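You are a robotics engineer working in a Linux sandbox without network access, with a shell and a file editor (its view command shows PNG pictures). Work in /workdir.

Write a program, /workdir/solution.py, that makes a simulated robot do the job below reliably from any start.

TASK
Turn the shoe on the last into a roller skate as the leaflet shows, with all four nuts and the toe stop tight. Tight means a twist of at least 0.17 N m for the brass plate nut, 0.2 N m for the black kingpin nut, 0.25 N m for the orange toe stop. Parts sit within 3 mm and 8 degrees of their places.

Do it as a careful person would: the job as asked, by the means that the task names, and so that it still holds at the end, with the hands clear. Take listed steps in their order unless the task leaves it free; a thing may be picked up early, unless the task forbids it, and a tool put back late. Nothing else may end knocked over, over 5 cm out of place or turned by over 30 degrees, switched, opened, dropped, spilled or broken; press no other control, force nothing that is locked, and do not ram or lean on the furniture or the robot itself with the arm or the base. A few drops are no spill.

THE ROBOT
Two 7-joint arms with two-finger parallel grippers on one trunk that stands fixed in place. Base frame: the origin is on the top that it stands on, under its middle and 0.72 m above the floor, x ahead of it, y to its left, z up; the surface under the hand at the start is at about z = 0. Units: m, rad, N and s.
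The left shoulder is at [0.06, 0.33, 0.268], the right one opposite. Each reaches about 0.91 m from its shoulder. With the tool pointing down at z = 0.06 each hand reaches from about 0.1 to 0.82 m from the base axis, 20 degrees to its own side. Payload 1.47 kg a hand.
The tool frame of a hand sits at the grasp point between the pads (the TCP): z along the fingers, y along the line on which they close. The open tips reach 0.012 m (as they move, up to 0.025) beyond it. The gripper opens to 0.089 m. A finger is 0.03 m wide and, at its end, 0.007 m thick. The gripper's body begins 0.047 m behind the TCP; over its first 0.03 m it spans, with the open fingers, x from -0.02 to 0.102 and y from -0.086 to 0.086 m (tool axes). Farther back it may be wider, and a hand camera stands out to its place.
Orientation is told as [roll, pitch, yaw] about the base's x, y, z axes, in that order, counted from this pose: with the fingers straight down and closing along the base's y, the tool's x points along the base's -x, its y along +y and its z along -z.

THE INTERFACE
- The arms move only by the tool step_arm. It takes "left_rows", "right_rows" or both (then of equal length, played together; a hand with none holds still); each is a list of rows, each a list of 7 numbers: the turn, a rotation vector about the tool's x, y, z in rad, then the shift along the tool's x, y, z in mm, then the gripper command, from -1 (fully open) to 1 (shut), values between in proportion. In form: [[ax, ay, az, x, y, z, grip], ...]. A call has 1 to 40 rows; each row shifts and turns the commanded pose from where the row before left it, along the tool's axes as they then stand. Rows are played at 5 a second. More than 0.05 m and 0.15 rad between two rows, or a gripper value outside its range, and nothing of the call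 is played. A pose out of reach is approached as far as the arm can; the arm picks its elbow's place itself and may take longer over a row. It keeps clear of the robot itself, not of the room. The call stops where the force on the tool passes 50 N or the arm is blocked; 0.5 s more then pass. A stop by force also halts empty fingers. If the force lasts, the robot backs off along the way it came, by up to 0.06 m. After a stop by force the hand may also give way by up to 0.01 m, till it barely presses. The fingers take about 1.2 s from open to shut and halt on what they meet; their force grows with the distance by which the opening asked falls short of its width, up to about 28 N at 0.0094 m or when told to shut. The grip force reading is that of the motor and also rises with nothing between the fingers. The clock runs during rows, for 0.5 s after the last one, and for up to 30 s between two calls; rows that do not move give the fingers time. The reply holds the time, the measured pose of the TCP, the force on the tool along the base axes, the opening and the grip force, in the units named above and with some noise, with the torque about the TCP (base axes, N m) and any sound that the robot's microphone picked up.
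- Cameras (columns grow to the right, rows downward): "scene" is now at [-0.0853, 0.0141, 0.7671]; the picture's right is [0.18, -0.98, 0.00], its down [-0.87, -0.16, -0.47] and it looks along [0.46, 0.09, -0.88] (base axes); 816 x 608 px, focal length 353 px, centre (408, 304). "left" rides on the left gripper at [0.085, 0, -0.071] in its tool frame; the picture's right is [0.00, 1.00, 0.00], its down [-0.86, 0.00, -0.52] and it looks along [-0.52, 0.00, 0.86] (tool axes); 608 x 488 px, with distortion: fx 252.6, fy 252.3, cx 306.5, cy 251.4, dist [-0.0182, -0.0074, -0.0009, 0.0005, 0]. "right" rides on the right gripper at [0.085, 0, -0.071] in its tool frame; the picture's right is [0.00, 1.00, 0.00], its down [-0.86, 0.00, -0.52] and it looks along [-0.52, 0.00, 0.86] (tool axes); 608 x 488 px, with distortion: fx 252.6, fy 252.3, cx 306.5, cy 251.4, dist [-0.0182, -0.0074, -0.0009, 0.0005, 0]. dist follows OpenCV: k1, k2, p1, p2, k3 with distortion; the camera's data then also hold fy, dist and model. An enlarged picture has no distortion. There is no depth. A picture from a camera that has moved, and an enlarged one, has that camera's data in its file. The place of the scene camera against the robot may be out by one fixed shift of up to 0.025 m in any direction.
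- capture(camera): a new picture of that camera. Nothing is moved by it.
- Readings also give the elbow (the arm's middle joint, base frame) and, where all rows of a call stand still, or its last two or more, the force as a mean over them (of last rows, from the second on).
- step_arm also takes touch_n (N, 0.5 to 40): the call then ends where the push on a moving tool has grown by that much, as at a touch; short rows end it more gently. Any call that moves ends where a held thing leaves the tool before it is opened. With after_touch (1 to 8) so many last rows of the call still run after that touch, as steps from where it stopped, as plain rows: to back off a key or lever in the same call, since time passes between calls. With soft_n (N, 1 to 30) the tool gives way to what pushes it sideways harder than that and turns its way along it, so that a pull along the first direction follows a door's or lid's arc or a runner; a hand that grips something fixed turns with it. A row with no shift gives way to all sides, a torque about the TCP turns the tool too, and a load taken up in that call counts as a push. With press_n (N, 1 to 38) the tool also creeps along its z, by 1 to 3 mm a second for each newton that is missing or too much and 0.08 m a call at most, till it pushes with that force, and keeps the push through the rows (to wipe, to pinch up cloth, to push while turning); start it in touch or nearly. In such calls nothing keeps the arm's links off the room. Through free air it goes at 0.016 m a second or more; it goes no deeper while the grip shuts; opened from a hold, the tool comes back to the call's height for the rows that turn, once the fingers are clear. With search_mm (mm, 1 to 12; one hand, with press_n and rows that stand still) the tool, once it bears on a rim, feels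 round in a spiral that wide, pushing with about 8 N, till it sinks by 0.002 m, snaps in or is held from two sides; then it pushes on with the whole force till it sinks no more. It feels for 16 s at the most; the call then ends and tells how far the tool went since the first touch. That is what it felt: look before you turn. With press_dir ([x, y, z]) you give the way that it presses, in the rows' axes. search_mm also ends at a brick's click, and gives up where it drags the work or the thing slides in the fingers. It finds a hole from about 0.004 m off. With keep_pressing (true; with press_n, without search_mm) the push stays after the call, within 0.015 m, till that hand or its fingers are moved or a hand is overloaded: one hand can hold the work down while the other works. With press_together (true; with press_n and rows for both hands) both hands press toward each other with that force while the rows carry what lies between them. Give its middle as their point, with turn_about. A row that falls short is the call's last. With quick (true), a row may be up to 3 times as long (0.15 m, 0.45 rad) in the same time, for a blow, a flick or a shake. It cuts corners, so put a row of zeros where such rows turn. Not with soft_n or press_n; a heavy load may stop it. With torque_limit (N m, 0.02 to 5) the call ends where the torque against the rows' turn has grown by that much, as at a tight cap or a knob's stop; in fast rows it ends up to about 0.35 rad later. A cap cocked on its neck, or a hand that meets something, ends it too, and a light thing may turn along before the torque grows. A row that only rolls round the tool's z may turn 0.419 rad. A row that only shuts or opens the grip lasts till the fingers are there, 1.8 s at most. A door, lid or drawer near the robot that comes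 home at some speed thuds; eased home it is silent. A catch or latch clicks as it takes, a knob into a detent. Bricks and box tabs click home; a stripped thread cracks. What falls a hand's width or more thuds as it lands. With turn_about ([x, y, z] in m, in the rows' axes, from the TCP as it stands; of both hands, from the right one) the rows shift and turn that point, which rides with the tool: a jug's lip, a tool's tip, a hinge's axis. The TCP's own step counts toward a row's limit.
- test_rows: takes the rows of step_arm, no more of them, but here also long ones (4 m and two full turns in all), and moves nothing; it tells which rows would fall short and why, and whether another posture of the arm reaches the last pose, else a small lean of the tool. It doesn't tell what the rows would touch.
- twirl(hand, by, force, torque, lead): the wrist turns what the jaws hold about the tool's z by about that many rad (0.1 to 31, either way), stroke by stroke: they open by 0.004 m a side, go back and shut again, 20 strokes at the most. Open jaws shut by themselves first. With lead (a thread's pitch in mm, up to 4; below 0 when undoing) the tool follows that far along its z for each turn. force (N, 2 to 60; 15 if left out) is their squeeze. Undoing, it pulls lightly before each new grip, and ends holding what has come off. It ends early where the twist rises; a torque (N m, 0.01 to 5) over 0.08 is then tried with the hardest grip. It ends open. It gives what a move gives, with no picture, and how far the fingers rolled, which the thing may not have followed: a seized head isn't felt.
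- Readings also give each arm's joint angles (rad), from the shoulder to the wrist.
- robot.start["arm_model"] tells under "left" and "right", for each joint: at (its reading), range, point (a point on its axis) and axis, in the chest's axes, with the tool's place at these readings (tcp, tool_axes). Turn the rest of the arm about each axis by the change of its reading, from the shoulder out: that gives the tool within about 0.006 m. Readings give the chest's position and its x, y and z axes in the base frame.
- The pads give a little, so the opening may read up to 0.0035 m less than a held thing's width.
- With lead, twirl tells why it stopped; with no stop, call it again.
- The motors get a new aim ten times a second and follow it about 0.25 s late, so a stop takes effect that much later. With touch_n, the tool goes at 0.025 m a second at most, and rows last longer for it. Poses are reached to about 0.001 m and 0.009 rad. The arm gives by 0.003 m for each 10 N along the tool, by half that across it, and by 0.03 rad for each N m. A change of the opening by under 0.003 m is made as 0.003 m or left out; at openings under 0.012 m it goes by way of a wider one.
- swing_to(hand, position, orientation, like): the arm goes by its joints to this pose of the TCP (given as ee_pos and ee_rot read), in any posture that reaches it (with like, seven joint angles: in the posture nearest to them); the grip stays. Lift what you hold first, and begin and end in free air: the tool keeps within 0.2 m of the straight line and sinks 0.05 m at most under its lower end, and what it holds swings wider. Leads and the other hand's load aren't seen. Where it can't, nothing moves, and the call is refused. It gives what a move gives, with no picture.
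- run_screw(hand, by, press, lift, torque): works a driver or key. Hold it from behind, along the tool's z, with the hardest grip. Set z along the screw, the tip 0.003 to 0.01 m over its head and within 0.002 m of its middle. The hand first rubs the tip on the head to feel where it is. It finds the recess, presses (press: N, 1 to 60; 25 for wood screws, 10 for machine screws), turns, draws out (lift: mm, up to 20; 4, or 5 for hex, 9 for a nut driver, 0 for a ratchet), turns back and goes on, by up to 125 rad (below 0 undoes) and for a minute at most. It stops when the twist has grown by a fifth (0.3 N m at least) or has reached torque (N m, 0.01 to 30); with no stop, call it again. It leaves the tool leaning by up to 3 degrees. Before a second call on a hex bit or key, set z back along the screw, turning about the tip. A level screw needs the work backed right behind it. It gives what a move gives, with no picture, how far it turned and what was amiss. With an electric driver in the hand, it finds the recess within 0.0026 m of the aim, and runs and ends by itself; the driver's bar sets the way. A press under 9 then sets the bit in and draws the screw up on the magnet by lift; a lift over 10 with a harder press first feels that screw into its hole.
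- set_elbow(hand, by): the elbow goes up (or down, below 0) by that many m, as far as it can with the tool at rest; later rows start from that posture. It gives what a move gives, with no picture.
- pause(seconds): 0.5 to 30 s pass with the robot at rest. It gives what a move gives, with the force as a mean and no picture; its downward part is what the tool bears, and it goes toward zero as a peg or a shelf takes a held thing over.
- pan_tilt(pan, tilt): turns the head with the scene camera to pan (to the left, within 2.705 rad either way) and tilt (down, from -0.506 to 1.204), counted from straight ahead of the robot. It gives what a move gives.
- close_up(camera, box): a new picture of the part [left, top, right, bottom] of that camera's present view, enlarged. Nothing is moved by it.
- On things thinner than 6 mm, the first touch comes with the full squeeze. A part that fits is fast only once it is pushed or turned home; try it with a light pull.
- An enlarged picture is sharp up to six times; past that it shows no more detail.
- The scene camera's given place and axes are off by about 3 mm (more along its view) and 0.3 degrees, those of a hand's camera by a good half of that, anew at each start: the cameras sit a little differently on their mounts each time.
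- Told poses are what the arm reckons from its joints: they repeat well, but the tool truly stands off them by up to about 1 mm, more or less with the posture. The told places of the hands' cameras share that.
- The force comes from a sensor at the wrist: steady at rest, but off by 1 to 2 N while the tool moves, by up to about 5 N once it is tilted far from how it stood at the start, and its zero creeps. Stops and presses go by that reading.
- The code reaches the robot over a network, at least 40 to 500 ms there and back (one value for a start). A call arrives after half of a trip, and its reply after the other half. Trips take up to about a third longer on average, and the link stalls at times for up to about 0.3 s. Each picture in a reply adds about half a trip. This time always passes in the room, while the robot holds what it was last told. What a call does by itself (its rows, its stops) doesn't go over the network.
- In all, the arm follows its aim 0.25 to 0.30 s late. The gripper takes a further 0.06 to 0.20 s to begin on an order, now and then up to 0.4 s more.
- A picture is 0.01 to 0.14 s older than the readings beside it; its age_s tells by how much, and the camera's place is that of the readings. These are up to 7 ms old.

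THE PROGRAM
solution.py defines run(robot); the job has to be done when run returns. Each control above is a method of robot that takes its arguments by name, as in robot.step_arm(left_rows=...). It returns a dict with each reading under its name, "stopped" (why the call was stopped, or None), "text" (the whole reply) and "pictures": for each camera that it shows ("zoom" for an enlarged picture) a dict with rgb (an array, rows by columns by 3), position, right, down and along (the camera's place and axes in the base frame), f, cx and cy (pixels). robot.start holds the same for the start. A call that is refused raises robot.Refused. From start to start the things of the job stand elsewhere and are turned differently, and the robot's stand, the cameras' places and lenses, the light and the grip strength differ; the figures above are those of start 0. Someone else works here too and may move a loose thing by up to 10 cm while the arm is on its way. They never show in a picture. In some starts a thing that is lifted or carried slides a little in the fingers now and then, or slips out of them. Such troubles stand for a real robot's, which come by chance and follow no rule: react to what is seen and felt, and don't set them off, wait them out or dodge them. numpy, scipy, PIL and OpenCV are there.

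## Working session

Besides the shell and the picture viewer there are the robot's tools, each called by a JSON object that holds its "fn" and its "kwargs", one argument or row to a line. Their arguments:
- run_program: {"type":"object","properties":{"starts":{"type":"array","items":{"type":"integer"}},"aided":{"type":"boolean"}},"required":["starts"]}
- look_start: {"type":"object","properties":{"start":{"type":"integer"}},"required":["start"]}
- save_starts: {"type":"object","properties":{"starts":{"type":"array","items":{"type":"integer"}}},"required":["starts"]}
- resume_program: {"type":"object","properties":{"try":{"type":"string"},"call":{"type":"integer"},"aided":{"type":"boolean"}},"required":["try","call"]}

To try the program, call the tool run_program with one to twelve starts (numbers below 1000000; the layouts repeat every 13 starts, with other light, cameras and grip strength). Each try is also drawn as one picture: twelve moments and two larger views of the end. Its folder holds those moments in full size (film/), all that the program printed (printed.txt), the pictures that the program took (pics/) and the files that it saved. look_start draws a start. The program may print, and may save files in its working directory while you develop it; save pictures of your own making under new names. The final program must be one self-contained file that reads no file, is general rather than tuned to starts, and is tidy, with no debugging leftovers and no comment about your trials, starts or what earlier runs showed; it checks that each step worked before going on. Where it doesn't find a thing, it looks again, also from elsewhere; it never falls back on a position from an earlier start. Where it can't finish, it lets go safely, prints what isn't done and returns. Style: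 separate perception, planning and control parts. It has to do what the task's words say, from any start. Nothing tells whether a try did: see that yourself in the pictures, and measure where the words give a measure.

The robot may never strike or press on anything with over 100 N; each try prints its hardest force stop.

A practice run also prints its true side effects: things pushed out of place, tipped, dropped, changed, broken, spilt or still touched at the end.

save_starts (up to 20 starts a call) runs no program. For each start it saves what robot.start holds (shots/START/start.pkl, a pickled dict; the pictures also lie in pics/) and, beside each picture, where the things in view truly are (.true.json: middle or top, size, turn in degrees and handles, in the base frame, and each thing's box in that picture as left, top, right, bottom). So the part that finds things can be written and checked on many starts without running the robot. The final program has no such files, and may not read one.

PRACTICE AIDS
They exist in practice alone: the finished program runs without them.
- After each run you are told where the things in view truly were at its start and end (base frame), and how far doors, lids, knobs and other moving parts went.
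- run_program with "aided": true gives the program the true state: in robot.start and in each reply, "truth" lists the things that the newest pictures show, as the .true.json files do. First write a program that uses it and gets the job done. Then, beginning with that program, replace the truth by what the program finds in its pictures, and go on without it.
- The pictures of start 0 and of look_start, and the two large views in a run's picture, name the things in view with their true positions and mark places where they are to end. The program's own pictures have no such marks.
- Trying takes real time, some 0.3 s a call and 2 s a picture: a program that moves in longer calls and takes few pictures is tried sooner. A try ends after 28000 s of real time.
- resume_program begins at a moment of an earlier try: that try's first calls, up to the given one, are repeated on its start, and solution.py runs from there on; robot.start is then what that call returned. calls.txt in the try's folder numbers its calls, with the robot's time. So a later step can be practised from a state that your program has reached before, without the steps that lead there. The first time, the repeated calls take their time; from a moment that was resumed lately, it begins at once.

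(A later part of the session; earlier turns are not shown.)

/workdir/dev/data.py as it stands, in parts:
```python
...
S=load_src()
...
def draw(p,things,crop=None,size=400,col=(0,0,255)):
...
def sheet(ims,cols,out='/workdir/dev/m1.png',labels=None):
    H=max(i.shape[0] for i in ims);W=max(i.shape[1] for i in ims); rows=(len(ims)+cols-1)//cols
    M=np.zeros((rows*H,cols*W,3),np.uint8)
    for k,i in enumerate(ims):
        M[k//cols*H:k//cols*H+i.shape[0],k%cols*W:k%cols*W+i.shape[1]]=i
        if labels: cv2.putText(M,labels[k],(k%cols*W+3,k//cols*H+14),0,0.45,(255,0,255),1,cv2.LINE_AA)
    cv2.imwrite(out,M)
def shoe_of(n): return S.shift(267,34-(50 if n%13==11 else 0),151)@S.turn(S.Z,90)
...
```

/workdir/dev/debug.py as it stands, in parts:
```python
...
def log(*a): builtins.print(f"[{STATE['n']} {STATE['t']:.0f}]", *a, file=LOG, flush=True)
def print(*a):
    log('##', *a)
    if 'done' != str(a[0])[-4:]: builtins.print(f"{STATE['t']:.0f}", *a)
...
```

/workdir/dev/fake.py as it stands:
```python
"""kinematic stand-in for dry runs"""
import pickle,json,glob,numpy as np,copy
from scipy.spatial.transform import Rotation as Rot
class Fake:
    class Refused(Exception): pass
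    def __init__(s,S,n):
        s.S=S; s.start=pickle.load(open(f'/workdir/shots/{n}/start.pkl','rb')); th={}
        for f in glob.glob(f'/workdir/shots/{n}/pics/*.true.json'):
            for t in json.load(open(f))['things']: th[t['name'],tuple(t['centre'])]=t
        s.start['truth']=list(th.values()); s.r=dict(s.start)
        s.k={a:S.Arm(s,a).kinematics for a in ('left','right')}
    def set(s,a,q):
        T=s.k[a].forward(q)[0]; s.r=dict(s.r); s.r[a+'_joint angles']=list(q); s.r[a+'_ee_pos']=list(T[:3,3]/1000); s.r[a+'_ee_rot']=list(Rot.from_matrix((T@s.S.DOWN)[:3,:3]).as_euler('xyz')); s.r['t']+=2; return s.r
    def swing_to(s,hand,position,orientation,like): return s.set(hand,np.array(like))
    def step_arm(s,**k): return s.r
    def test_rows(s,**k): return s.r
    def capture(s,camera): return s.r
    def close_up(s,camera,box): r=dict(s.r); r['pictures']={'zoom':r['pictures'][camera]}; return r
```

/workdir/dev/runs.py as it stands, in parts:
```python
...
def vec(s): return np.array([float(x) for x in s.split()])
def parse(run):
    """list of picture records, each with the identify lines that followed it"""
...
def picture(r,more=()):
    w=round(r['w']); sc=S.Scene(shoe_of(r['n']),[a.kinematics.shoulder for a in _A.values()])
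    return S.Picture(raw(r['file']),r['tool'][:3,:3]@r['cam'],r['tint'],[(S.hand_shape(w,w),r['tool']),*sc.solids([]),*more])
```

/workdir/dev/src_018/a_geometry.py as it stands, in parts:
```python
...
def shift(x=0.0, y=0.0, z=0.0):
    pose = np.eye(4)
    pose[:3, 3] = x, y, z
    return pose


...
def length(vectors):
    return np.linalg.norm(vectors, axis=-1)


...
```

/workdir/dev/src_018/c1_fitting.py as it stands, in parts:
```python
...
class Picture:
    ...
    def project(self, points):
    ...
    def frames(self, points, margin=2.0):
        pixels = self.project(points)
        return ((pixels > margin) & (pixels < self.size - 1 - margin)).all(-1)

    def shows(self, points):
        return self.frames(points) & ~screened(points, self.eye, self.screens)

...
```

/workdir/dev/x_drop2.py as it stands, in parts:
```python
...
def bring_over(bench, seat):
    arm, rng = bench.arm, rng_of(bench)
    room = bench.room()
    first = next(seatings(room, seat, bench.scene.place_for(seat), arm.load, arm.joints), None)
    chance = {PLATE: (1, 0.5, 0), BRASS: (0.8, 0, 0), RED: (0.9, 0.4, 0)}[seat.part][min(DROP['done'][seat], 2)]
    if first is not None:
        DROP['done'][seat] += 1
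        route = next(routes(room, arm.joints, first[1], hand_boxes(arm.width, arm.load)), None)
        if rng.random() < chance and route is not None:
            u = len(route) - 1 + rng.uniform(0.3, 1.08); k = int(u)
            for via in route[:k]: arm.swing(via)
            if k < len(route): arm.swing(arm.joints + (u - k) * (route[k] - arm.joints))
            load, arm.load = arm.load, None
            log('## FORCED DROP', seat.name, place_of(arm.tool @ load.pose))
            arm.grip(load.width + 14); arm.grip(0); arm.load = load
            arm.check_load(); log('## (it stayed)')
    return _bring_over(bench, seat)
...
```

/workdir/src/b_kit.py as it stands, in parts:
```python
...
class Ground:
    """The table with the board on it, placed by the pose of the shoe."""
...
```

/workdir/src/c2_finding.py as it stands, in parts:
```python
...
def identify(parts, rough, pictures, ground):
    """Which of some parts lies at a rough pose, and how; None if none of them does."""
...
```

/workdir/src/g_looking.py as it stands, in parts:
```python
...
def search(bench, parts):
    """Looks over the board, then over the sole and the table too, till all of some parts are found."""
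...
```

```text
truly, at the end (base frame, m): blue skate plate middle [0.266, 0.057, 0.179], turned 90.0 degrees; red truck cushion middle [0.385, 0.422, 0.017], turned -156.0 degrees; skate truck middle [0.272, -0.181, 0.038], turned 90.0 degrees; white truck cushion middle [0.458, 0.289, 0.017], turned -169.0 degrees; cushion retainer middle [0.287, 0.369, 0.021], turned 90.0 degrees; red truck cushion middle [0.421, 0.25, 0.017], turned 82.0 degrees; skate truck middle [0.257, -0.403, 0.027], turned 105.0 degrees; white truck cushion middle [0.294, 0.236, 0.017], turned 63.0 degrees; green toe spacer middle [0.452, -0.336, 0.016], turned 87.0 degrees; brass plate nut middle [0.421, 0.244, 0.029], turned -126.0 degrees; black kingpin nut middle [0.196, 0.361, 0.017], turned -107.0 degrees; brass plate nut middle [0.267, 0.013, 0.162], turned 158.0 degrees; orange toe stop middle [0.388, -0.346, 0.027], turned 109.0 degrees
153 plate: the plate left the fingers
386 brass nut at the toe: the brass nut left the fingers
516 brass nut at the toe: the brass nut is no longer where it was seen
619 brass nut at the toe: the brass nut is no longer where it was seen
651 brass nut at the toe: the brass nut is no longer where it was seen
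807 brass nut at the toe: the brass nut is no longer where it was seen
833 brass nut at the toe: the brass nut is no longer where it was seen
959 brass nut at the toe: there is no way to take the brass nut
1002 brass nut at the toe: there is no way to take the brass nut
1157 brass nut at the toe: the brass nut is no longer where it was seen
1296 brass nut at the toe: there is no way to take the brass nut
1296 Stopped: the brass nut at the toe could not be fitted.
1296 Not done: brass nut at the toe, red cushion at the heel, red cushion at the toe.
end 1323.5 cpu 469

start 72: the program ran to its end; ended at 1266 s after 1284 calls; force stops 0; side effects: none; picture: runs/019_start72/film.png
truly, at the start (base frame, m): blue skate plate middle [0.412, 0.053, 0.049], turned 90.0 degrees; red truck cushion middle [0.407, 0.468, 0.017], turned 80.0 degrees; skate truck middle [0.23, -0.335, 0.036], turned -93.0 degrees; white truck cushion middle [0.403, 0.27, 0.017], turned -134.0 degrees; cushion retainer middle [0.287, 0.369, 0.021], turned 90.0 degrees; red truck cushion middle [0.241, 0.434, 0.017], turned 77.0 degrees; skate truck middle [0.4, -0.377, 0.032], turned 112.0 degrees; white truck cushion middle [0.198, 0.277, 0.017], turned 29.0 degrees; cushion retainer middle [0.287, 0.431, 0.021], turned 90.0 degrees; green toe spacer middle [0.308, -0.141, 0.016], turned 101.0 degrees; brass plate nut middle [0.456, 0.18, 0.017], turned 92.0 degrees; black kingpin nut middle [0.458, 0.413, 0.017], turned -122.0 degrees; brass plate nut middle [0.172, 0.195, 0.017], turned -104.0 degrees; black kingpin nut middle [0.315, 0.266, 0.017], turned -126.0 degrees; orange toe stop middle [0.381, -0.236, 0.027], turned 118.0 degrees; skate shoe middle [0.267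, 0.05, 0.09], turned 90.0 degrees
truly, at the end (base frame, m): blue skate plate middle [0.337, 0.047, 0.03], turned 86.0 degrees; red truck cushion middle [0.407, 0.468, 0.017], turned 80.0 degrees; skate truck middle [0.23, -0.335, 0.036], turned -93.0 degrees; white truck cushion middle [0.403, 0.27, 0.017], turned -134.0 degrees; cushion retainer middle [0.287, 0.369, 0.021], turned 90.0 degrees; red truck cushion middle [0.241, 0.434, 0.017], turned 77.0 degrees; skate truck middle [0.4, -0.377, 0.032], turned 112.0 degrees; white truck cushion middle [0.198, 0.277, 0.017], turned 29.0 degrees; green toe spacer middle [0.308, -0.141, 0.016], turned 101.0 degrees; brass plate nut middle [0.456, 0.18, 0.017], turned 92.0 degrees; black kingpin nut middle [0.458, 0.413, 0.017], turned -122.0 degrees; brass plate nut middle [0.172, 0.195, 0.017], turned -104.0 degrees; black kingpin nut middle [0.315, 0.266, 0.017], turned -126.0 degrees; orange toe stop middle [0.381, -0.236, 0.027], turned 118.0 degrees
111 plate: the plate left the fingers
480 plate: no plate is to be found
501 plate: the fingers met something on their way to the plate
884 plate: no plate is to be found
1253 plate: no plate is to be found
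1253 Stopped: the plate could not be fitted.
1253 Not done: plate, brass nut at the heel, brass nut at the toe, red cushion at the heel, red cushion at the toe.
end 1266.4 cpu 725

start 73: the program ran to its end; ended at 303 s after 144 calls; force stops 0; side effects: skate mount is still touched; picture: runs/019_start73/film.png
truly, at the start (base frame, m): blue skate plate middle [0.412, 0.053, 0.049], turned 90.0 degrees; red truck cushion middle [0.173, -0.043, 0.017], turned 35.0 degrees; skate truck middle [0.327, -0.143, 0.035], turned -105.0 degrees; white truck cushion middle [0.262, 0.304, 0.017], turned 14.0 degrees; cushion retainer middle [0.287, 0.369, 0.021], turned 90.0 degrees; red truck cushion middle [0.248, 0.397, 0.017], turned 76.0 degrees; skate truck middle [0.379, -0.32, 0.035], turned -27.0 degrees; white truck cushion middle [0.222, 0.468, 0.017], turned -151.0 degrees; cushion retainer middle [0.287, 0.431, 0.021], turned 90.0 degrees; green toe spacer middle [0.279, -0.269, 0.016], turned -135.0 degrees; brass plate nut middle [0.451, 0.386, 0.017], turned -73.0 degrees; black kingpin nut middle [0.177, 0.261, 0.017], turned 26.0 degrees; brass plate nut middle [0.176, 0.154, 0.017], turned 12.0 degrees; black kingpin nut middle [0.478, 0.209, 0.012], turned -90.0 degrees; orange toe stop middle [0.241, -0.436, 0.016], turned 135.0 degrees; skate shoe middle [0.267, 0.05, 0.09], turned 90.0 degrees
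truly, at the end (base frame, m): blue skate plate middle [0.267, 0.057, 0.179], turned 90.0 degrees; red truck cushion middle [0.173, -0.043, 0.017], turned 35.0 degrees; skate truck middle [0.327, -0.143, 0.035], turned -105.0 degrees; skate truck middle [0.379, -0.32, 0.035], turned -27.0 degrees; white truck cushion middle [0.222, 0.468, 0.017], turned -151.0 degrees; green toe spacer middle [0.279, -0.269, 0.016], turned -135.0 degrees; brass plate nut middle [0.451, 0.386, 0.017], turned -73.0 degrees; black kingpin nut middle [0.177, 0.261, 0.017], turned 26.0 degrees; brass plate nut middle [0.176, 0.153, 0.077], turned 14.0 degrees; black kingpin nut middle [0.478, 0.209, 0.012], turned -90.0 degrees; orange toe stop middle [0.241, -0.436, 0.016], turned 135.0 degrees; skate shoe middle [0.267, 0.05, 0.09], turned 90.0 degrees; skate board middle [0.317, 0.05, 0.018], turned 90.0 degrees; leaflet middle [-0.16, 0.316, 0.133], turned 88.0 degrees
136 plate: the plate left the fingers
302 brass nut at the heel: there is no place for the brass nut
302 brass nut at the heel: there is no place for the brass nut
302 brass nut at the heel: there is no place for the brass nut
302 brass nut at the heel: there is no place for the brass nut
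302 brass nut at the heel: there is no place for the brass nut
302 brass nut at the heel: there is no place for the brass nut
302 brass nut at the heel: there is no place for the brass nut
302 brass nut at the heel: there is no place for the brass nut
302 brass nut at the heel: there is no place for the brass nut
302 brass nut at the heel: there is no place for the brass nut
302 Stopped: the brass nut at the heel could not be fitted.
302 Not done: brass nut at the heel, brass nut at the toe, red cushion at the heel, red cushion at the toe.
302 The hand is not clear: there is no place for the brass nut.
end 302.5 cpu 228

start 74: the program ran to its end; ended at 1501 s after 982 calls; force stops 0; side effects: none; picture: runs/019_start74/film.png
truly, at the start (base frame, m): blue skate plate middle [0.412, 0.053, 0.049], turned 90.0 degrees; red truck cushion middle [0.337, 0.432, 0.017], turned 79.0 degrees; skate truck middle [0.207, -0.207, 0.035], turned -133.0 degrees; white truck cushion middle [0.461, 0.31, 0.017], turned -166.0 degrees; cushion retainer middle [0.287, 0.369, 0.021], turned 90.0 degrees; red truck cushion middle [0.284, 0.305, 0.017], turned -31.0 degrees; skate truck middle [0.316, -0.332, 0.035], turned 1.0 degrees; white truck cushion middle [0.182, 0.231, 0.017], turned -22.0 degrees; cushion retainer middle [0.287, 0.431, 0.021], turned 90.0 degrees; green toe spacer middle [0.241, -0.321, 0.016], turned -156.0 degrees; brass plate nut middle [0.304, 0.232, 0.017], turned 35.0 degrees; black kingpin nut middle [0.211, 0.421, 0.017], turned 61.0 degrees; brass plate nut middle [0.477, 0.141, 0.011], turned -169.0 degrees; black kingpin nut middle [0.216, 0.302, 0.017], turned -97.0 degrees; orange toe stop middle [0.347, -0.161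, 0.027], turned 90.0 degrees; skate shoe middle [0.267, 0.05, 0.09], turned 90.0 degrees
truly, at the end (base frame, m): blue skate plate middle [0.266, 0.056, 0.179], turned 92.0 degrees; red truck cushion middle [0.337, 0.432, 0.017], turned 79.0 degrees; skate truck middle [0.207, -0.207, 0.035], turned -133.0 degrees; white truck cushion middle [0.461, 0.31, 0.017], turned -166.0 degrees; cushion retainer middle [0.287, 0.369, 0.021], turned 90.0 degrees; red truck cushion middle [0.284, 0.305, 0.017], turned -31.0 degrees; skate truck middle [0.316, -0.332, 0.035], turned 1.0 degrees; white truck cushion middle [0.182, 0.231, 0.017], turned -22.0 degrees; cushion retainer middle [0.287, 0.431, 0.021], turned 90.0 degrees; green toe spacer middle [0.241, -0.321, 0.016], turned -156.0 degrees; brass plate nut middle [0.268, 0.054, 0.168], turned 83.0 degrees; black kingpin nut middle [0.211, 0.421, 0.017], turned 61.0 degrees; brass plate nut middle [0.267, 0.012, 0.162], turned 121.0 degrees; black kingpin nut middle [0.216, 0.302, 0.017], turned -97.0 degrees; orange toe stop middle [0.347, -0.161, 0.027], turned 90.0 degrees; skate shoe middle [0.267, 0.05, 0.09], turned 90.0 degrees
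128 plate: the plate left the fingers
175 brass nut at the heel: the brass nut left the fingers
414 brass nut at the toe: the brass nut is no longer where it was seen
528 brass nut at the toe: the brass nut is no longer where it was seen
571 brass nut at the toe: the brass nut is no longer where it was seen
704 brass nut at the toe: the brass nut is no longer where it was seen
814 brass nut at the toe: there is no way to take the brass nut
945 brass nut at the toe: there is no way to take the brass nut
1075 brass nut at the toe: the brass nut is no longer where it was seen
1193 brass nut at the toe: the brass nut is no longer where it was seen
1328 brass nut at the toe: the brass nut is no longer where it was seen
                    ~~~~~~~~^^^^^^^^^^^^^^^^^^^^^
  File "solution.py", line 2049, in fit_part
    screw_down(bench, seat)
    ~~~~~~~~~~^^^^^^^^^^^^^
  File "solution.py", line 2011, in screw_down
    take_anew(1.0 if snug else -WRIST_SWEEP)
    ~~~~~~~~~^^^^^^^^^^^^^^^^^^^^^^^^^^^^^^^
  File "solution.py", line 2004, in take_anew
    arm.grip(0)
    ~~~~~~~~^^^
  File "solution.py", line 1500, in grip
    self.play([self.row()])
    ~~~~~~~~~^^^^^^^^^^^^^^
  File "solution.py", line 1471, in play
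    self.reply = self.robot.step_arm(**{f"{self.side}_rows": batch}, **options)
                 ~~~~~~~~~~~~~~~~~~~^^^^^^^^^^^^^^^^^^^^^^^^^^^^^^^^^^^^^^^^^^^
  File "solution.py", line 2140, in call
    if STATE['t'] > STATE.get('limit', 2700): raise TimeoutError('dev time limit')
                                              ^^^^^^^^^^^^^^^^^^^^^^^^^^^^^^^^^^^^
TimeoutError: dev time limit

end 1500.6 cpu 660

start 75: the program ran to its end; ended at 1506 s after 1130 calls; force stops 0; side effects: none; picture: runs/019_start75/film.png
truly, at the start (base frame, m): blue skate plate middle [0.412, 0.053, 0.049], turned 90.0 degrees; red truck cushion middle [0.44, 0.305, 0.017], turned 88.0 degrees; skate truck middle [0.193, -0.179, 0.035], turned -9.0 degrees; white truck cushion middle [0.221, 0.358, 0.017], turned 144.0 degrees; cushion retainer middle [0.287, 0.369, 0.021], turned 90.0 degrees; red truck cushion middle [0.39, 0.398, 0.017], turned -78.0 degrees; skate truck middle [0.39, -0.288, 0.035], turned -93.0 degrees; white truck cushion middle [0.201, 0.432, 0.017], turned -60.0 degrees; cushion retainer middle [0.287, 0.431, 0.021], turned 90.0 degrees; green toe spacer middle [0.305, -0.179, 0.016], turned 141.0 degrees; brass plate nut middle [0.463, 0.238, 0.017], turned 2.0 degrees; black kingpin nut middle [0.404, 0.463, 0.017], turned -151.0 degrees; brass plate nut middle [0.462, 0.369, 0.017], turned 178.0 degrees; black kingpin nut middle [0.387, 0.283, 0.017], turned -166.0 degrees; orange toe stop middle [0.372, -0.122, 0.027], turned -170.0 degrees; skate shoe middle [0.267, 0.05, 0.09], turned 90.0 degrees
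truly, at the end (base frame, m): blue skate plate middle [0.422, 0.069, 0.027], turned -121.0 degrees; red truck cushion middle [0.44, 0.305, 0.017], turned 88.0 degrees; skate truck middle [0.193, -0.179, 0.035], turned -9.0 degrees; cushion retainer middle [0.287, 0.369, 0.021], turned 90.0 degrees; red truck cushion middle [0.39, 0.398, 0.017], turned -78.0 degrees; skate truck middle [0.39, -0.288, 0.035], turned -93.0 degrees; green toe spacer middle [0.305, -0.179, 0.016], turned 141.0 degrees; brass plate nut middle [0.463, 0.238, 0.017], turned 2.0 degrees; black kingpin nut middle [0.404, 0.463, 0.017], turned -151.0 degrees; brass plate nut middle [0.462, 0.369, 0.017], turned 178.0 degrees; black kingpin nut middle [0.387, 0.283, 0.017], turned -166.0 degrees; orange toe stop middle [0.372, -0.122, 0.027], turned -170.0 degrees
215 plate: the plate left the fingers
409 plate: the plate left the fingers
434 plate: the plate is no longer where it was seen
464 plate: the plate is no longer where it was seen
1012 plate: the plate left the fingers
1038 plate: the plate is no longer where it was seen
1064 plate: the plate is no longer where it was seen
^^^^^^^^^
  File "solution.py", line 1876, in take
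    search(bench, [part])
    ~~~~~~^^^^^^^^^^^^^^^
  File "solution.py", line 2158, in g
    t = time.process_time(); r = f(*a, **k); log(name, show(r, *a), f'cpu {time.process_time() - t:.1f}'); return r
                                 ~^^^^^^^^^
  File "solution.py", line 1739, in search
    picture = look_round(bench, least, thorough=margin > 0)
  File "solution.py", line 1685, in look_round
    picture = bench.arm.picture(scene.solids([]))
  File "solution.py", line 1438, in picture
    data = self.robot.capture(camera=self.side)["pictures"][self.side]
           ~~~~~~~~~~~~~~~~~~^^^^^^^^^^^^^^^^^^
  File "solution.py", line 2140, in call
    if STATE['t'] > STATE.get('limit', 2700): raise TimeoutError('dev time limit')
                                              ^^^^^^^^^^^^^^^^^^^^^^^^^^^^^^^^^^^^
TimeoutError: dev time limit

end 1505.6 cpu 812

start 76: the program ran to its end; ended at 423 s after 277 calls; force stops 0; side effects: skate plate is still touched; picture: runs/019_start76/film.png
truly, at the start (base frame, m): blue skate plate middle [0.412, 0.003, 0.049], turned 90.0 degrees; red truck cushion middle [0.196, 0.307, 0.017], turned 35.0 degrees; skate truck middle [0.217, -0.189, 0.035], turned -88.0 degrees; white truck cushion middle [0.275, 0.438, 0.011], turned 0.0 degrees; cushion retainer middle [0.287, 0.319, 0.021], turned 90.0 degrees; red truck cushion middle [0.456, 0.272, 0.017], turned 19.0 degrees; skate truck middle [0.284, -0.284, 0.035], turned -75.0 degrees; white truck cushion middle [0.341, 0.192, 0.017], turned 145.0 degrees; cushion retainer middle [0.287, 0.381, 0.021], turned 90.0 degrees; green toe spacer middle [0.452, -0.367, 0.016], turned 43.0 degrees; brass plate nut middle [0.205, 0.246, 0.017], turned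 -174.0 degrees; black kingpin nut middle [0.353, 0.238, 0.017], turned 141.0 degrees; brass plate nut middle [0.195, 0.204, 0.017], turned 168.0 degrees; black kingpin nut middle [0.284, 0.188, 0.017], turned -131.0 degrees; orange toe stop middle [0.381, -0.419, 0.027], turned -99.0 degrees; skate shoe middle [0.267, 0.0, 0.09], turned 90.0 degrees
truly, at the end (base frame, m): blue skate plate middle [0.303, -0.047, 0.24], turned 96.0 degrees; red truck cushion middle [0.196, 0.307, 0.017], turned 35.0 degrees; skate truck middle [0.217, -0.189, 0.035], turned -88.0 degrees; white truck cushion middle [0.275, 0.438, 0.011], turned 0.0 degrees; cushion retainer middle [0.287, 0.319, 0.021], turned 90.0 degrees; red truck cushion middle [0.456, 0.272, 0.017], turned 19.0 degrees; skate truck middle [0.284, -0.284, 0.035], turned -75.0 degrees; white truck cushion middle [0.341, 0.192, 0.017], turned 145.0 degrees; cushion retainer middle [0.287, 0.381, 0.021], turned 90.0 degrees; green toe spacer middle [0.452, -0.367, 0.016], turned 43.0 degrees; brass plate nut middle [0.205, 0.246, 0.017], turned -174.0 degrees; black kingpin nut middle [0.353, 0.238, 0.017], turned 141.0 degrees; brass plate nut middle [0.195, 0.204, 0.017], turned 168.0 degrees; black kingpin nut middle [0.284, 0.188, 0.017], turned -131.0 degrees; orange toe stop middle [0.381, -0.419, 0.027], turned -99.0 degrees; skate shoe middle [0.267, 0.0, 0.09], turned 90.0 degrees
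139 plate: the plate left the fingers
226 plate: the plate is no longer where it was seen
423 plate: there is no place for the plate
423 plate: there is no place for the plate
423 plate: there is no place for the plate
423 plate: there is no place for the plate
423 plate: there is no place for the plate
423 plate: there is no place for the plate
423 plate: there is no place for the plate
423 plate: there is no place for the plate
423 Stopped: the plate could not be fitted.
423 Not done: plate, brass nut at the heel, brass nut at the toe, red cushion at the heel, red cushion at the toe.
423 The hand is not clear: there is no place for the plate.
end 423.1 cpu 259
```

```bash
cd /workdir; cp -r src dev/src_019
for s in 65 66 67 68 69 70 71 72 73 74 75 76; do echo "== $s: $(grep '## FORCED\|## BELIEF\|: done' runs/019_start$s/log.txt | sed 's/^\[[0-9]* \([0-9]*\)\] ## /\1 /; s/FORCED DROP/D/; s/ nut at the / /; s/ cushion at the / /; s/\.[0-9]//g; s/  */ /g' | tr '\n' ';')"; done; echo; grep 'best_grasp\|identify.*-> brass\|##' runs/019_start65/log.txt | awk -F'[][ ]' '$3>240 && $3<480' | cut -c1-165 | head -40
```

```text
== 65: 134 D plate [268 27 229];160 D plate [266 33 220];200 plate: done;210 BELIEF FLIPPED;
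== 66: 192 D plate [277 48 237];240 D plate [300 86 264];606 plate: done;699 D brass heel [317 75 258];860 brass heel: done;932 D brass toe [320 115 259];1184 brass toe: done;1219 D red heel [268 -24. 231];1235 red heel: done;1263 D red toe [369 239 272];1316 D red toe [314 137 255];
== 67: 132 D plate [266 34 225];136 plate: done;145 BELIEF FLIPPED;246 D brass heel [410 167 159];403 brass heel: done;488 D brass toe [304 89 240];
== 68: 171 D plate [284. -47 269];
== 69: 108 D plate [281 52. 242];332 D plate [278 16 233];396 plate: done;406 BELIEF FLIPPED;517 D brass heel [331 161. 269];748 brass heel: done;806 D brass toe [269 56 231];
== 70: 139 D plate [280 -28 261];358 D plate [266 33 225];362 plate: done;400 D brass heel [386 119 181];580 brass heel: done;619 D brass toe [325 42 215];
== 71: 150 D plate [268 29. 228];213 plate: done;348 brass heel: done;383 D brass toe [349. 155 264];
== 72: 108 D plate [276 -5 249];
== 73: 133 D plate [273 7 242];199 plate: done;209 BELIEF FLIPPED;
== 74: 124 D plate [267 31 226];128 plate: done;172 D brass heel [305. 101 261];405 brass heel: done;
== 75: 212 D plate [300 86 273];406 D plate [308 126 256];
== 76: 136 D plate [288. -66 259];

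[160 270] identify 6 at [421.4 272.6  18.6] x1 -> brass nut [421.  273.8  17. ] tilt 0 hd 0 q 0.90 ERR [ 0.  -0.2  0. ] true tilt 0 yaw -114.0 cpu 0.3
[160 270] best_grasp L brass nut c 41.0 at [418.  273.   40.2] tilt 15 lean 165 held [ 3.   0.  23.2] op 33 cpu 6.2
[160 270] best_grasp R brass nut c 41.4 at [423.7 272.3  40.2] tilt 15 lean 165 held [ 3.   0.  23.2] op 33 cpu 7.5
[162 287] identify 6 at [421.  273.8  17. ] x2 -> brass nut [421.1 273.7  17. ] tilt 0 hd 0 q 0.91 ERR [ 0.1 -0.3  0. ] true tilt 0 yaw -114.0 cpu 0.6
[162 287] best_grasp L brass nut c 40.9 at [418.1 272.9  40.2] tilt 15 lean 165 held [ 3.   0.  23.2] op 33 cpu 4.3
[180 313] identify 6 at [421.4 272.5  18.9] x1 -> brass nut [420.7 272.8  17. ] tilt 0 hd 0 q 0.90 ERR [-0.3 -0.2  0. ] true tilt 0 yaw -130.0 cpu 0.3
[180 313] best_grasp L brass nut c 41.0 at [417.7 272.   40.2] tilt 15 lean 165 held [ 3.   0.  23.2] op 33 cpu 6.3
[180 313] best_grasp R brass nut c 41.4 at [423.4 271.3  40.2] tilt 15 lean 165 held [ 3.   0.  23.2] op 33 cpu 7.9
[182 331] identify 6 at [420.7 272.8  17. ] x2 -> brass nut [420.7 272.8  17. ] tilt 0 hd 0 q 0.96 ERR [-0.3 -0.2  0. ] true tilt 0 yaw -130.0 cpu 0.6
[182 331] best_grasp L brass nut c 40.9 at [417.7 272.   40.2] tilt 15 lean 165 held [ 3.   0.  23.2] op 33 cpu 4.4
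[198 356] identify 6 at [421.7 272.9  18.9] x1 -> brass nut [420.8 273.   17. ] tilt 0 hd 0 q 0.91 ERR [-0.2 -0.   0. ] true tilt 0 yaw -144.0 cpu 0.3
[198 356] best_grasp L brass nut c 41.0 at [417.8 272.2  40.2] tilt 15 lean 165 held [ 3.   0.  23.2] op 33 cpu 6.2
[198 356] best_grasp R brass nut c 41.4 at [423.4 271.4  40.2] tilt 15 lean 165 held [ 3.   0.  23.2] op 33 cpu 7.4
[200 373] identify 6 at [420.8 273.   17. ] x2 -> brass nut [420.8 273.   17. ] tilt 0 hd 0 q 0.95 ERR [-0.2  0.   0. ] true tilt 0 yaw -144.0 cpu 0.5
[200 373] best_grasp L brass nut c 40.9 at [417.8 272.2  40.2] tilt 15 lean 165 held [ 3.   0.  23.2] op 33 cpu 4.3
[216 398] identify 6 at [421.8 272.4  18.6] x1 -> brass nut [421.1 272.9  17. ] tilt 0 hd 0 q 0.90 ERR [ 0.1 -0.1  0. ] true tilt 0 yaw -159.0 cpu 0.3
[216 398] best_grasp L brass nut c 41.0 at [418.1 272.1  40.2] tilt 15 lean 165 held [ 3.   0.  23.2] op 33 cpu 6.3
[216 398] best_grasp R brass nut c 41.4 at [423.8 271.4  40.2] tilt 15 lean 165 held [ 3.   0.  23.2] op 33 cpu 7.5
[218 414] identify 6 at [421.1 272.9  17. ] x2 -> brass nut [421.1 272.8  17. ] tilt 0 hd 0 q 0.92 ERR [ 0.1 -0.2  0. ] true tilt 0 yaw -159.0 cpu 0.5
[218 414] best_grasp L brass nut c 40.9 at [418.1 272.   40.2] tilt 15 lean 165 held [ 3.   0.  23.2] op 33 cpu 4.0
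[234 439] identify 6 at [422.  272.4  18.5] x1 -> brass nut [421.3 273.1  17. ] tilt 0 hd 0 q 0.89 ERR [-0.7  0.1  0. ] true tilt 0 yaw -177.0 cpu 0.3
[234 439] best_grasp L brass nut c 41.0 at [418.3 272.3  40.2] tilt 15 lean 165 held [ 3.   0.  23.2] op 33 cpu 5.8
[234 439] best_grasp R brass nut c 41.4 at [424.  271.6  40.2] tilt 15 lean 165 held [ 3.   0.  23.2] op 33 cpu 7.1
[236 455] identify 6 at [421.3 273.1  17. ] x2 -> brass nut [421.3 273.   17. ] tilt 0 hd 0 q 0.93 ERR [-0.7  0.   0. ] true tilt 0 yaw -177.0 cpu 0.5
[236 455] best_grasp L brass nut c 40.9 at [418.3 272.2  40.2] tilt 15 lean 165 held [ 3.   0.  23.2] op 33 cpu 4.0
[249 478] ## brass nut at the heel: the brass nut does not come to lie the right way up
```

```bash
cd /workdir; cat > dev/t_ph.py <<'E'
import glob,re,sys,collections,numpy as np
D=collections.defaultdict(list)
for f in sorted(sum((glob.glob(f'/workdir/runs/{a}_start*/log.txt') for a in sys.argv[1:]),[])):
    for l in open(f):
        m=re.match(r'\[(\d+) \d+\] identify \d at \[(.*?)\] x(\d) -> (.*?) \[(.*?)\] tilt (\d+) hd \S+ q (\S+) ?(?:ERR \[(.*?)\])?',l)
        if m:
            p=np.array(m[5].split(),float); e=np.linalg.norm(np.array(m[8].split(),float)) if m[8] else 999
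            D[m[4],'high' if p[2]>100 else 'low','true' if e<12 else 'FALSE'].append((float(m[7]),f[-10:-8],int(m[1]),p.round().astype(int).tolist(),int(m[6])))
for k in sorted(D):
    v=D[k]; q=np.array([x[0] for x in v]); print(k,len(v),np.percentile(q,[0,5,50,90,100]).round(2),sorted(v)[::-1][:3] if k[2]=='FALSE' or k[1]=='high' else '')
E
python3 dev/t_ph.py 018 019
```

```text
('black nut', 'high', 'FALSE') 8 [0.38 0.38 0.44 0.57 0.63] [(0.63, '56', 1053, [238, 136, 163], 89), (0.55, '56', 1244, [238, 132, 163], 90), (0.48, '56', 1370, [238, 132, 163], 89)]
('black nut', 'low', 'FALSE') 86 [0.36 0.36 0.41 0.5  0.68] [(0.68, '52', 305, [356, -200, 24], 81), (0.61, '75', 673, [197, -198, 24], 77), (0.6, '60', 66, [365, -312, 22], 24)]
('black nut', 'low', 'true') 461 [0.4  0.67 0.9  1.06 1.17] 
('brass nut', 'high', 'FALSE') 188 [0.36 0.37 0.43 0.56 0.79] [(0.79, '67', 391, [237, -24, 162], 88), (0.72, '67', 477, [238, -24, 162], 88), (0.69, '74', 351, [243, -16, 167], 86)]
('brass nut', 'high', 'true') 5 [0.66 0.67 0.78 0.82 0.82] [(0.82, '74', 945, [306, 100, 157], 0), (0.81, '67', 837, [305, 90, 157], 0), (0.78, '67', 835, [305, 90, 157], 0)]
('brass nut', 'low', 'FALSE') 9 [0.38 0.38 0.43 0.86 0.94] [(0.94, '71', 288, [349, 151, 17], 0), (0.84, '71', 223, [346, 166, 17], 0), (0.73, '71', 291, [350, 158, 17], 0)]
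('brass nut', 'low', 'true') 393 [0.38 0.67 0.94 1.05 1.14] 
('green spacer', 'low', 'true') 256 [0.55 0.7  0.86 0.94 1.01] 
('plate', 'high', 'FALSE') 4 [0.37 0.4  0.57 0.6  0.6 ] [(0.6, '75', 240, [303, 87, 151], 0), (0.6, '75', 237, [301, 86, 157], 0), (0.55, '75', 219, [300, 84, 158], 0)]
('plate', 'high', 'true') 12 [0.64 0.65 0.71 0.73 0.74] [(0.74, '76', 264, [306, -70, 157], 0), (0.73, '70', 157, [291, -32, 151], 0), (0.73, '70', 154, [292, -31, 157], 0)]
('plate', 'low', 'FALSE') 24 [0.36 0.36 0.46 0.61 0.76] [(0.76, '68', 255, [297, -120, 32], 6), (0.63, '75', 259, [274, 276, 11], 0), (0.62, '69', 193, [389, -134, 11], 0)]
('plate', 'low', 'true') 158 [0.37 0.45 0.74 0.82 0.85] 
('red cushion', 'low', 'true') 370 [0.52 0.74 0.9  0.96 0.99] 
('retainer', 'low', 'FALSE') 35 [0.36 0.37 0.41 0.52 0.63] [(0.63, '53', 44, [252, -351, 14], 0), (0.6, '72', 99, [385, -376, 13], 96), (0.57, '59', 43, [229, -323, 17], 15)]
('retainer', 'low', 'true') 475 [0.36 0.45 0.73 0.86 0.92] 
('toe stop', 'low', 'true') 226 [0.47 0.62 0.76 0.84 0.87] 
('truck', 'low', 'FALSE') 1 [0.37 0.37 0.37 0.37 0.37] [(0.37, '69', 57, [264, -105, 40], 41)]
('truck', 'low', 'true') 333 [0.48 0.62 0.67 0.71 0.75] 
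('white cushion', 'high', 'FALSE') 3 [0.37 0.37 0.38 0.42 0.43] [(0.43, '61', 3322, [235, -8, 163], 79), (0.38, '71', 417, [232, -28, 163], 80), (0.37, '53', 887, [232, 29, 162], 82)]
('white cushion', 'low', 'FALSE') 20 [0.36 0.36 0.4  0.49 0.5 ] [(0.5, '60', 1743, [331, -127, 23], 43), (0.49, '58', 319, [290, 430, 29], 90), (0.49, '52', 311, [435, -333, 22], 37)]
('white cushion', 'low', 'true') 441 [0.38 0.67 0.84 1.01 1.11] 
```

```bash
cd /workdir/dev; cat > t_a.py <<'E'
from runs import *
ims=[];lab=[]
want={'019_start67':(391,477,837),'019_start74':(351,945),'018_start56':(1053,)}
for run,cs in want.items():
    for r in parse(run):
        if r['call'] in cs and not r['wide']:
            m=re.search(r'at \[(.*?)\]',r['ids'][0]); p=picture(r); g=S.Ground(shoe_of(r['n']))
            th=S.identify(S.RINGS,S.shift(*vec(m[1])),[p],g)
            ims.append(draw(p,[(th.part.shape,th.pose)] if th else [],crop=2.4 if th else None,size=300)[:300,:300]); lab.append(f"{run[-2:]} {r['call']} {th.quality if th else 0:.2f}")
for s,c in ((66,(314,141,155)),(69,(284,78,166)),(70,(298,29,33)),(71,(421,244,29)),(68,(357,-89,34)),(72,(337,47,30)),(75,(422,69,27))):
    best=None; c=np.array(c,float)
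    for r in parse(f'019_start{s}')[-(60 if s in (66,75) else 250):]:
        if r['side'] is None or (s in (68,72,75,70) and not r['wide']): continue
        p=picture(r)
        if p.frames(c[None],40)[0] and (p.shows(c[None]+(0,0,6))[0]):
            k=p.focal[0]/S.length(p.eye-c)
            if best is None or k>best[0]: best=k,p,r
    if best:
        k,p,r=best; u=p.project(c); h=k*(130 if s in (68,72,75) else 45); f=150/h
        ims.append(cv2.warpAffine(np.clip(p.rgb[...,::-1],0,255).astype(np.uint8),np.array([[f,0,150-f*u[0]],[0,f,150-f*u[1]]]),(300,300),flags=cv2.INTER_CUBIC)); lab.append(f"{s} {r['call']} true")
sheet(ims,5,labels=lab)
E
python3 t_a.py
```

```text
(no output)
```

View /workdir/dev/m1.png

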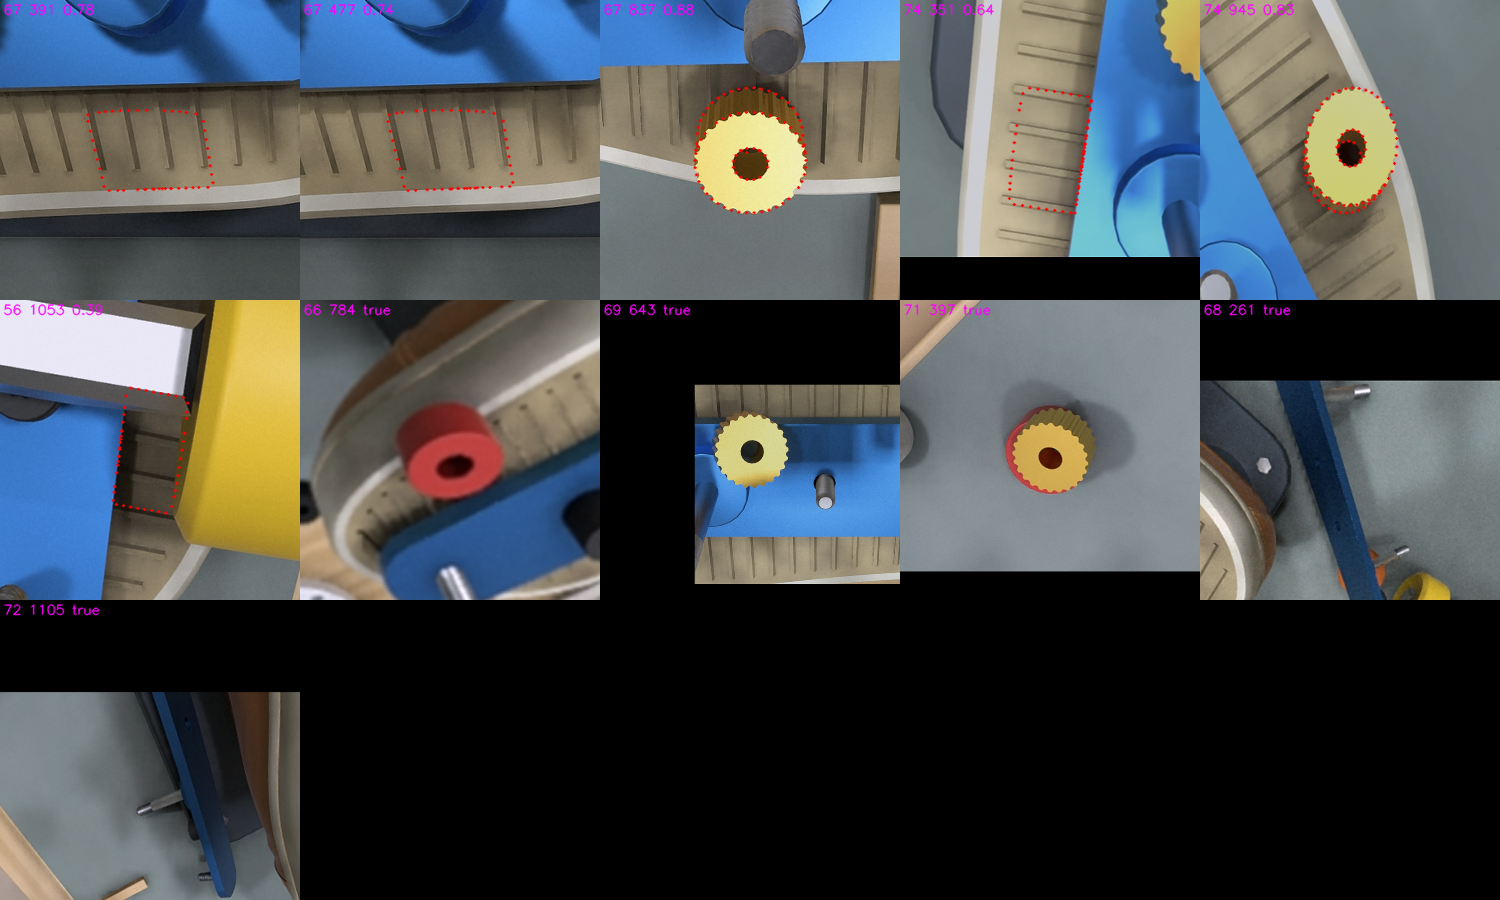

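```bash
cd /workdir; ls; wc -l src/*; cat dev/build.sh
```

```text
dev
pics
runs
shots
solution.py
src
start0
  276 src/a_geometry.py
  186 src/b_kit.py
  170 src/c1_fitting.py
  339 src/c2_finding.py
  221 src/d_motion.py
  197 src/e_grasping.py
  187 src/f_arm.py
  198 src/g_looking.py
  341 src/h_handling.py
 2115 total
#!/bin/bash
# build.sh [extra files...]: solution.py = src/* (+ dev extras)
cd /workdir; cat src/*.py "$@" > solution.py; python3 -m pyflakes solution.py 2>/dev/null; python3 -c "import ast;ast.parse(open('solution.py').read())"; wc -l solution.py
```

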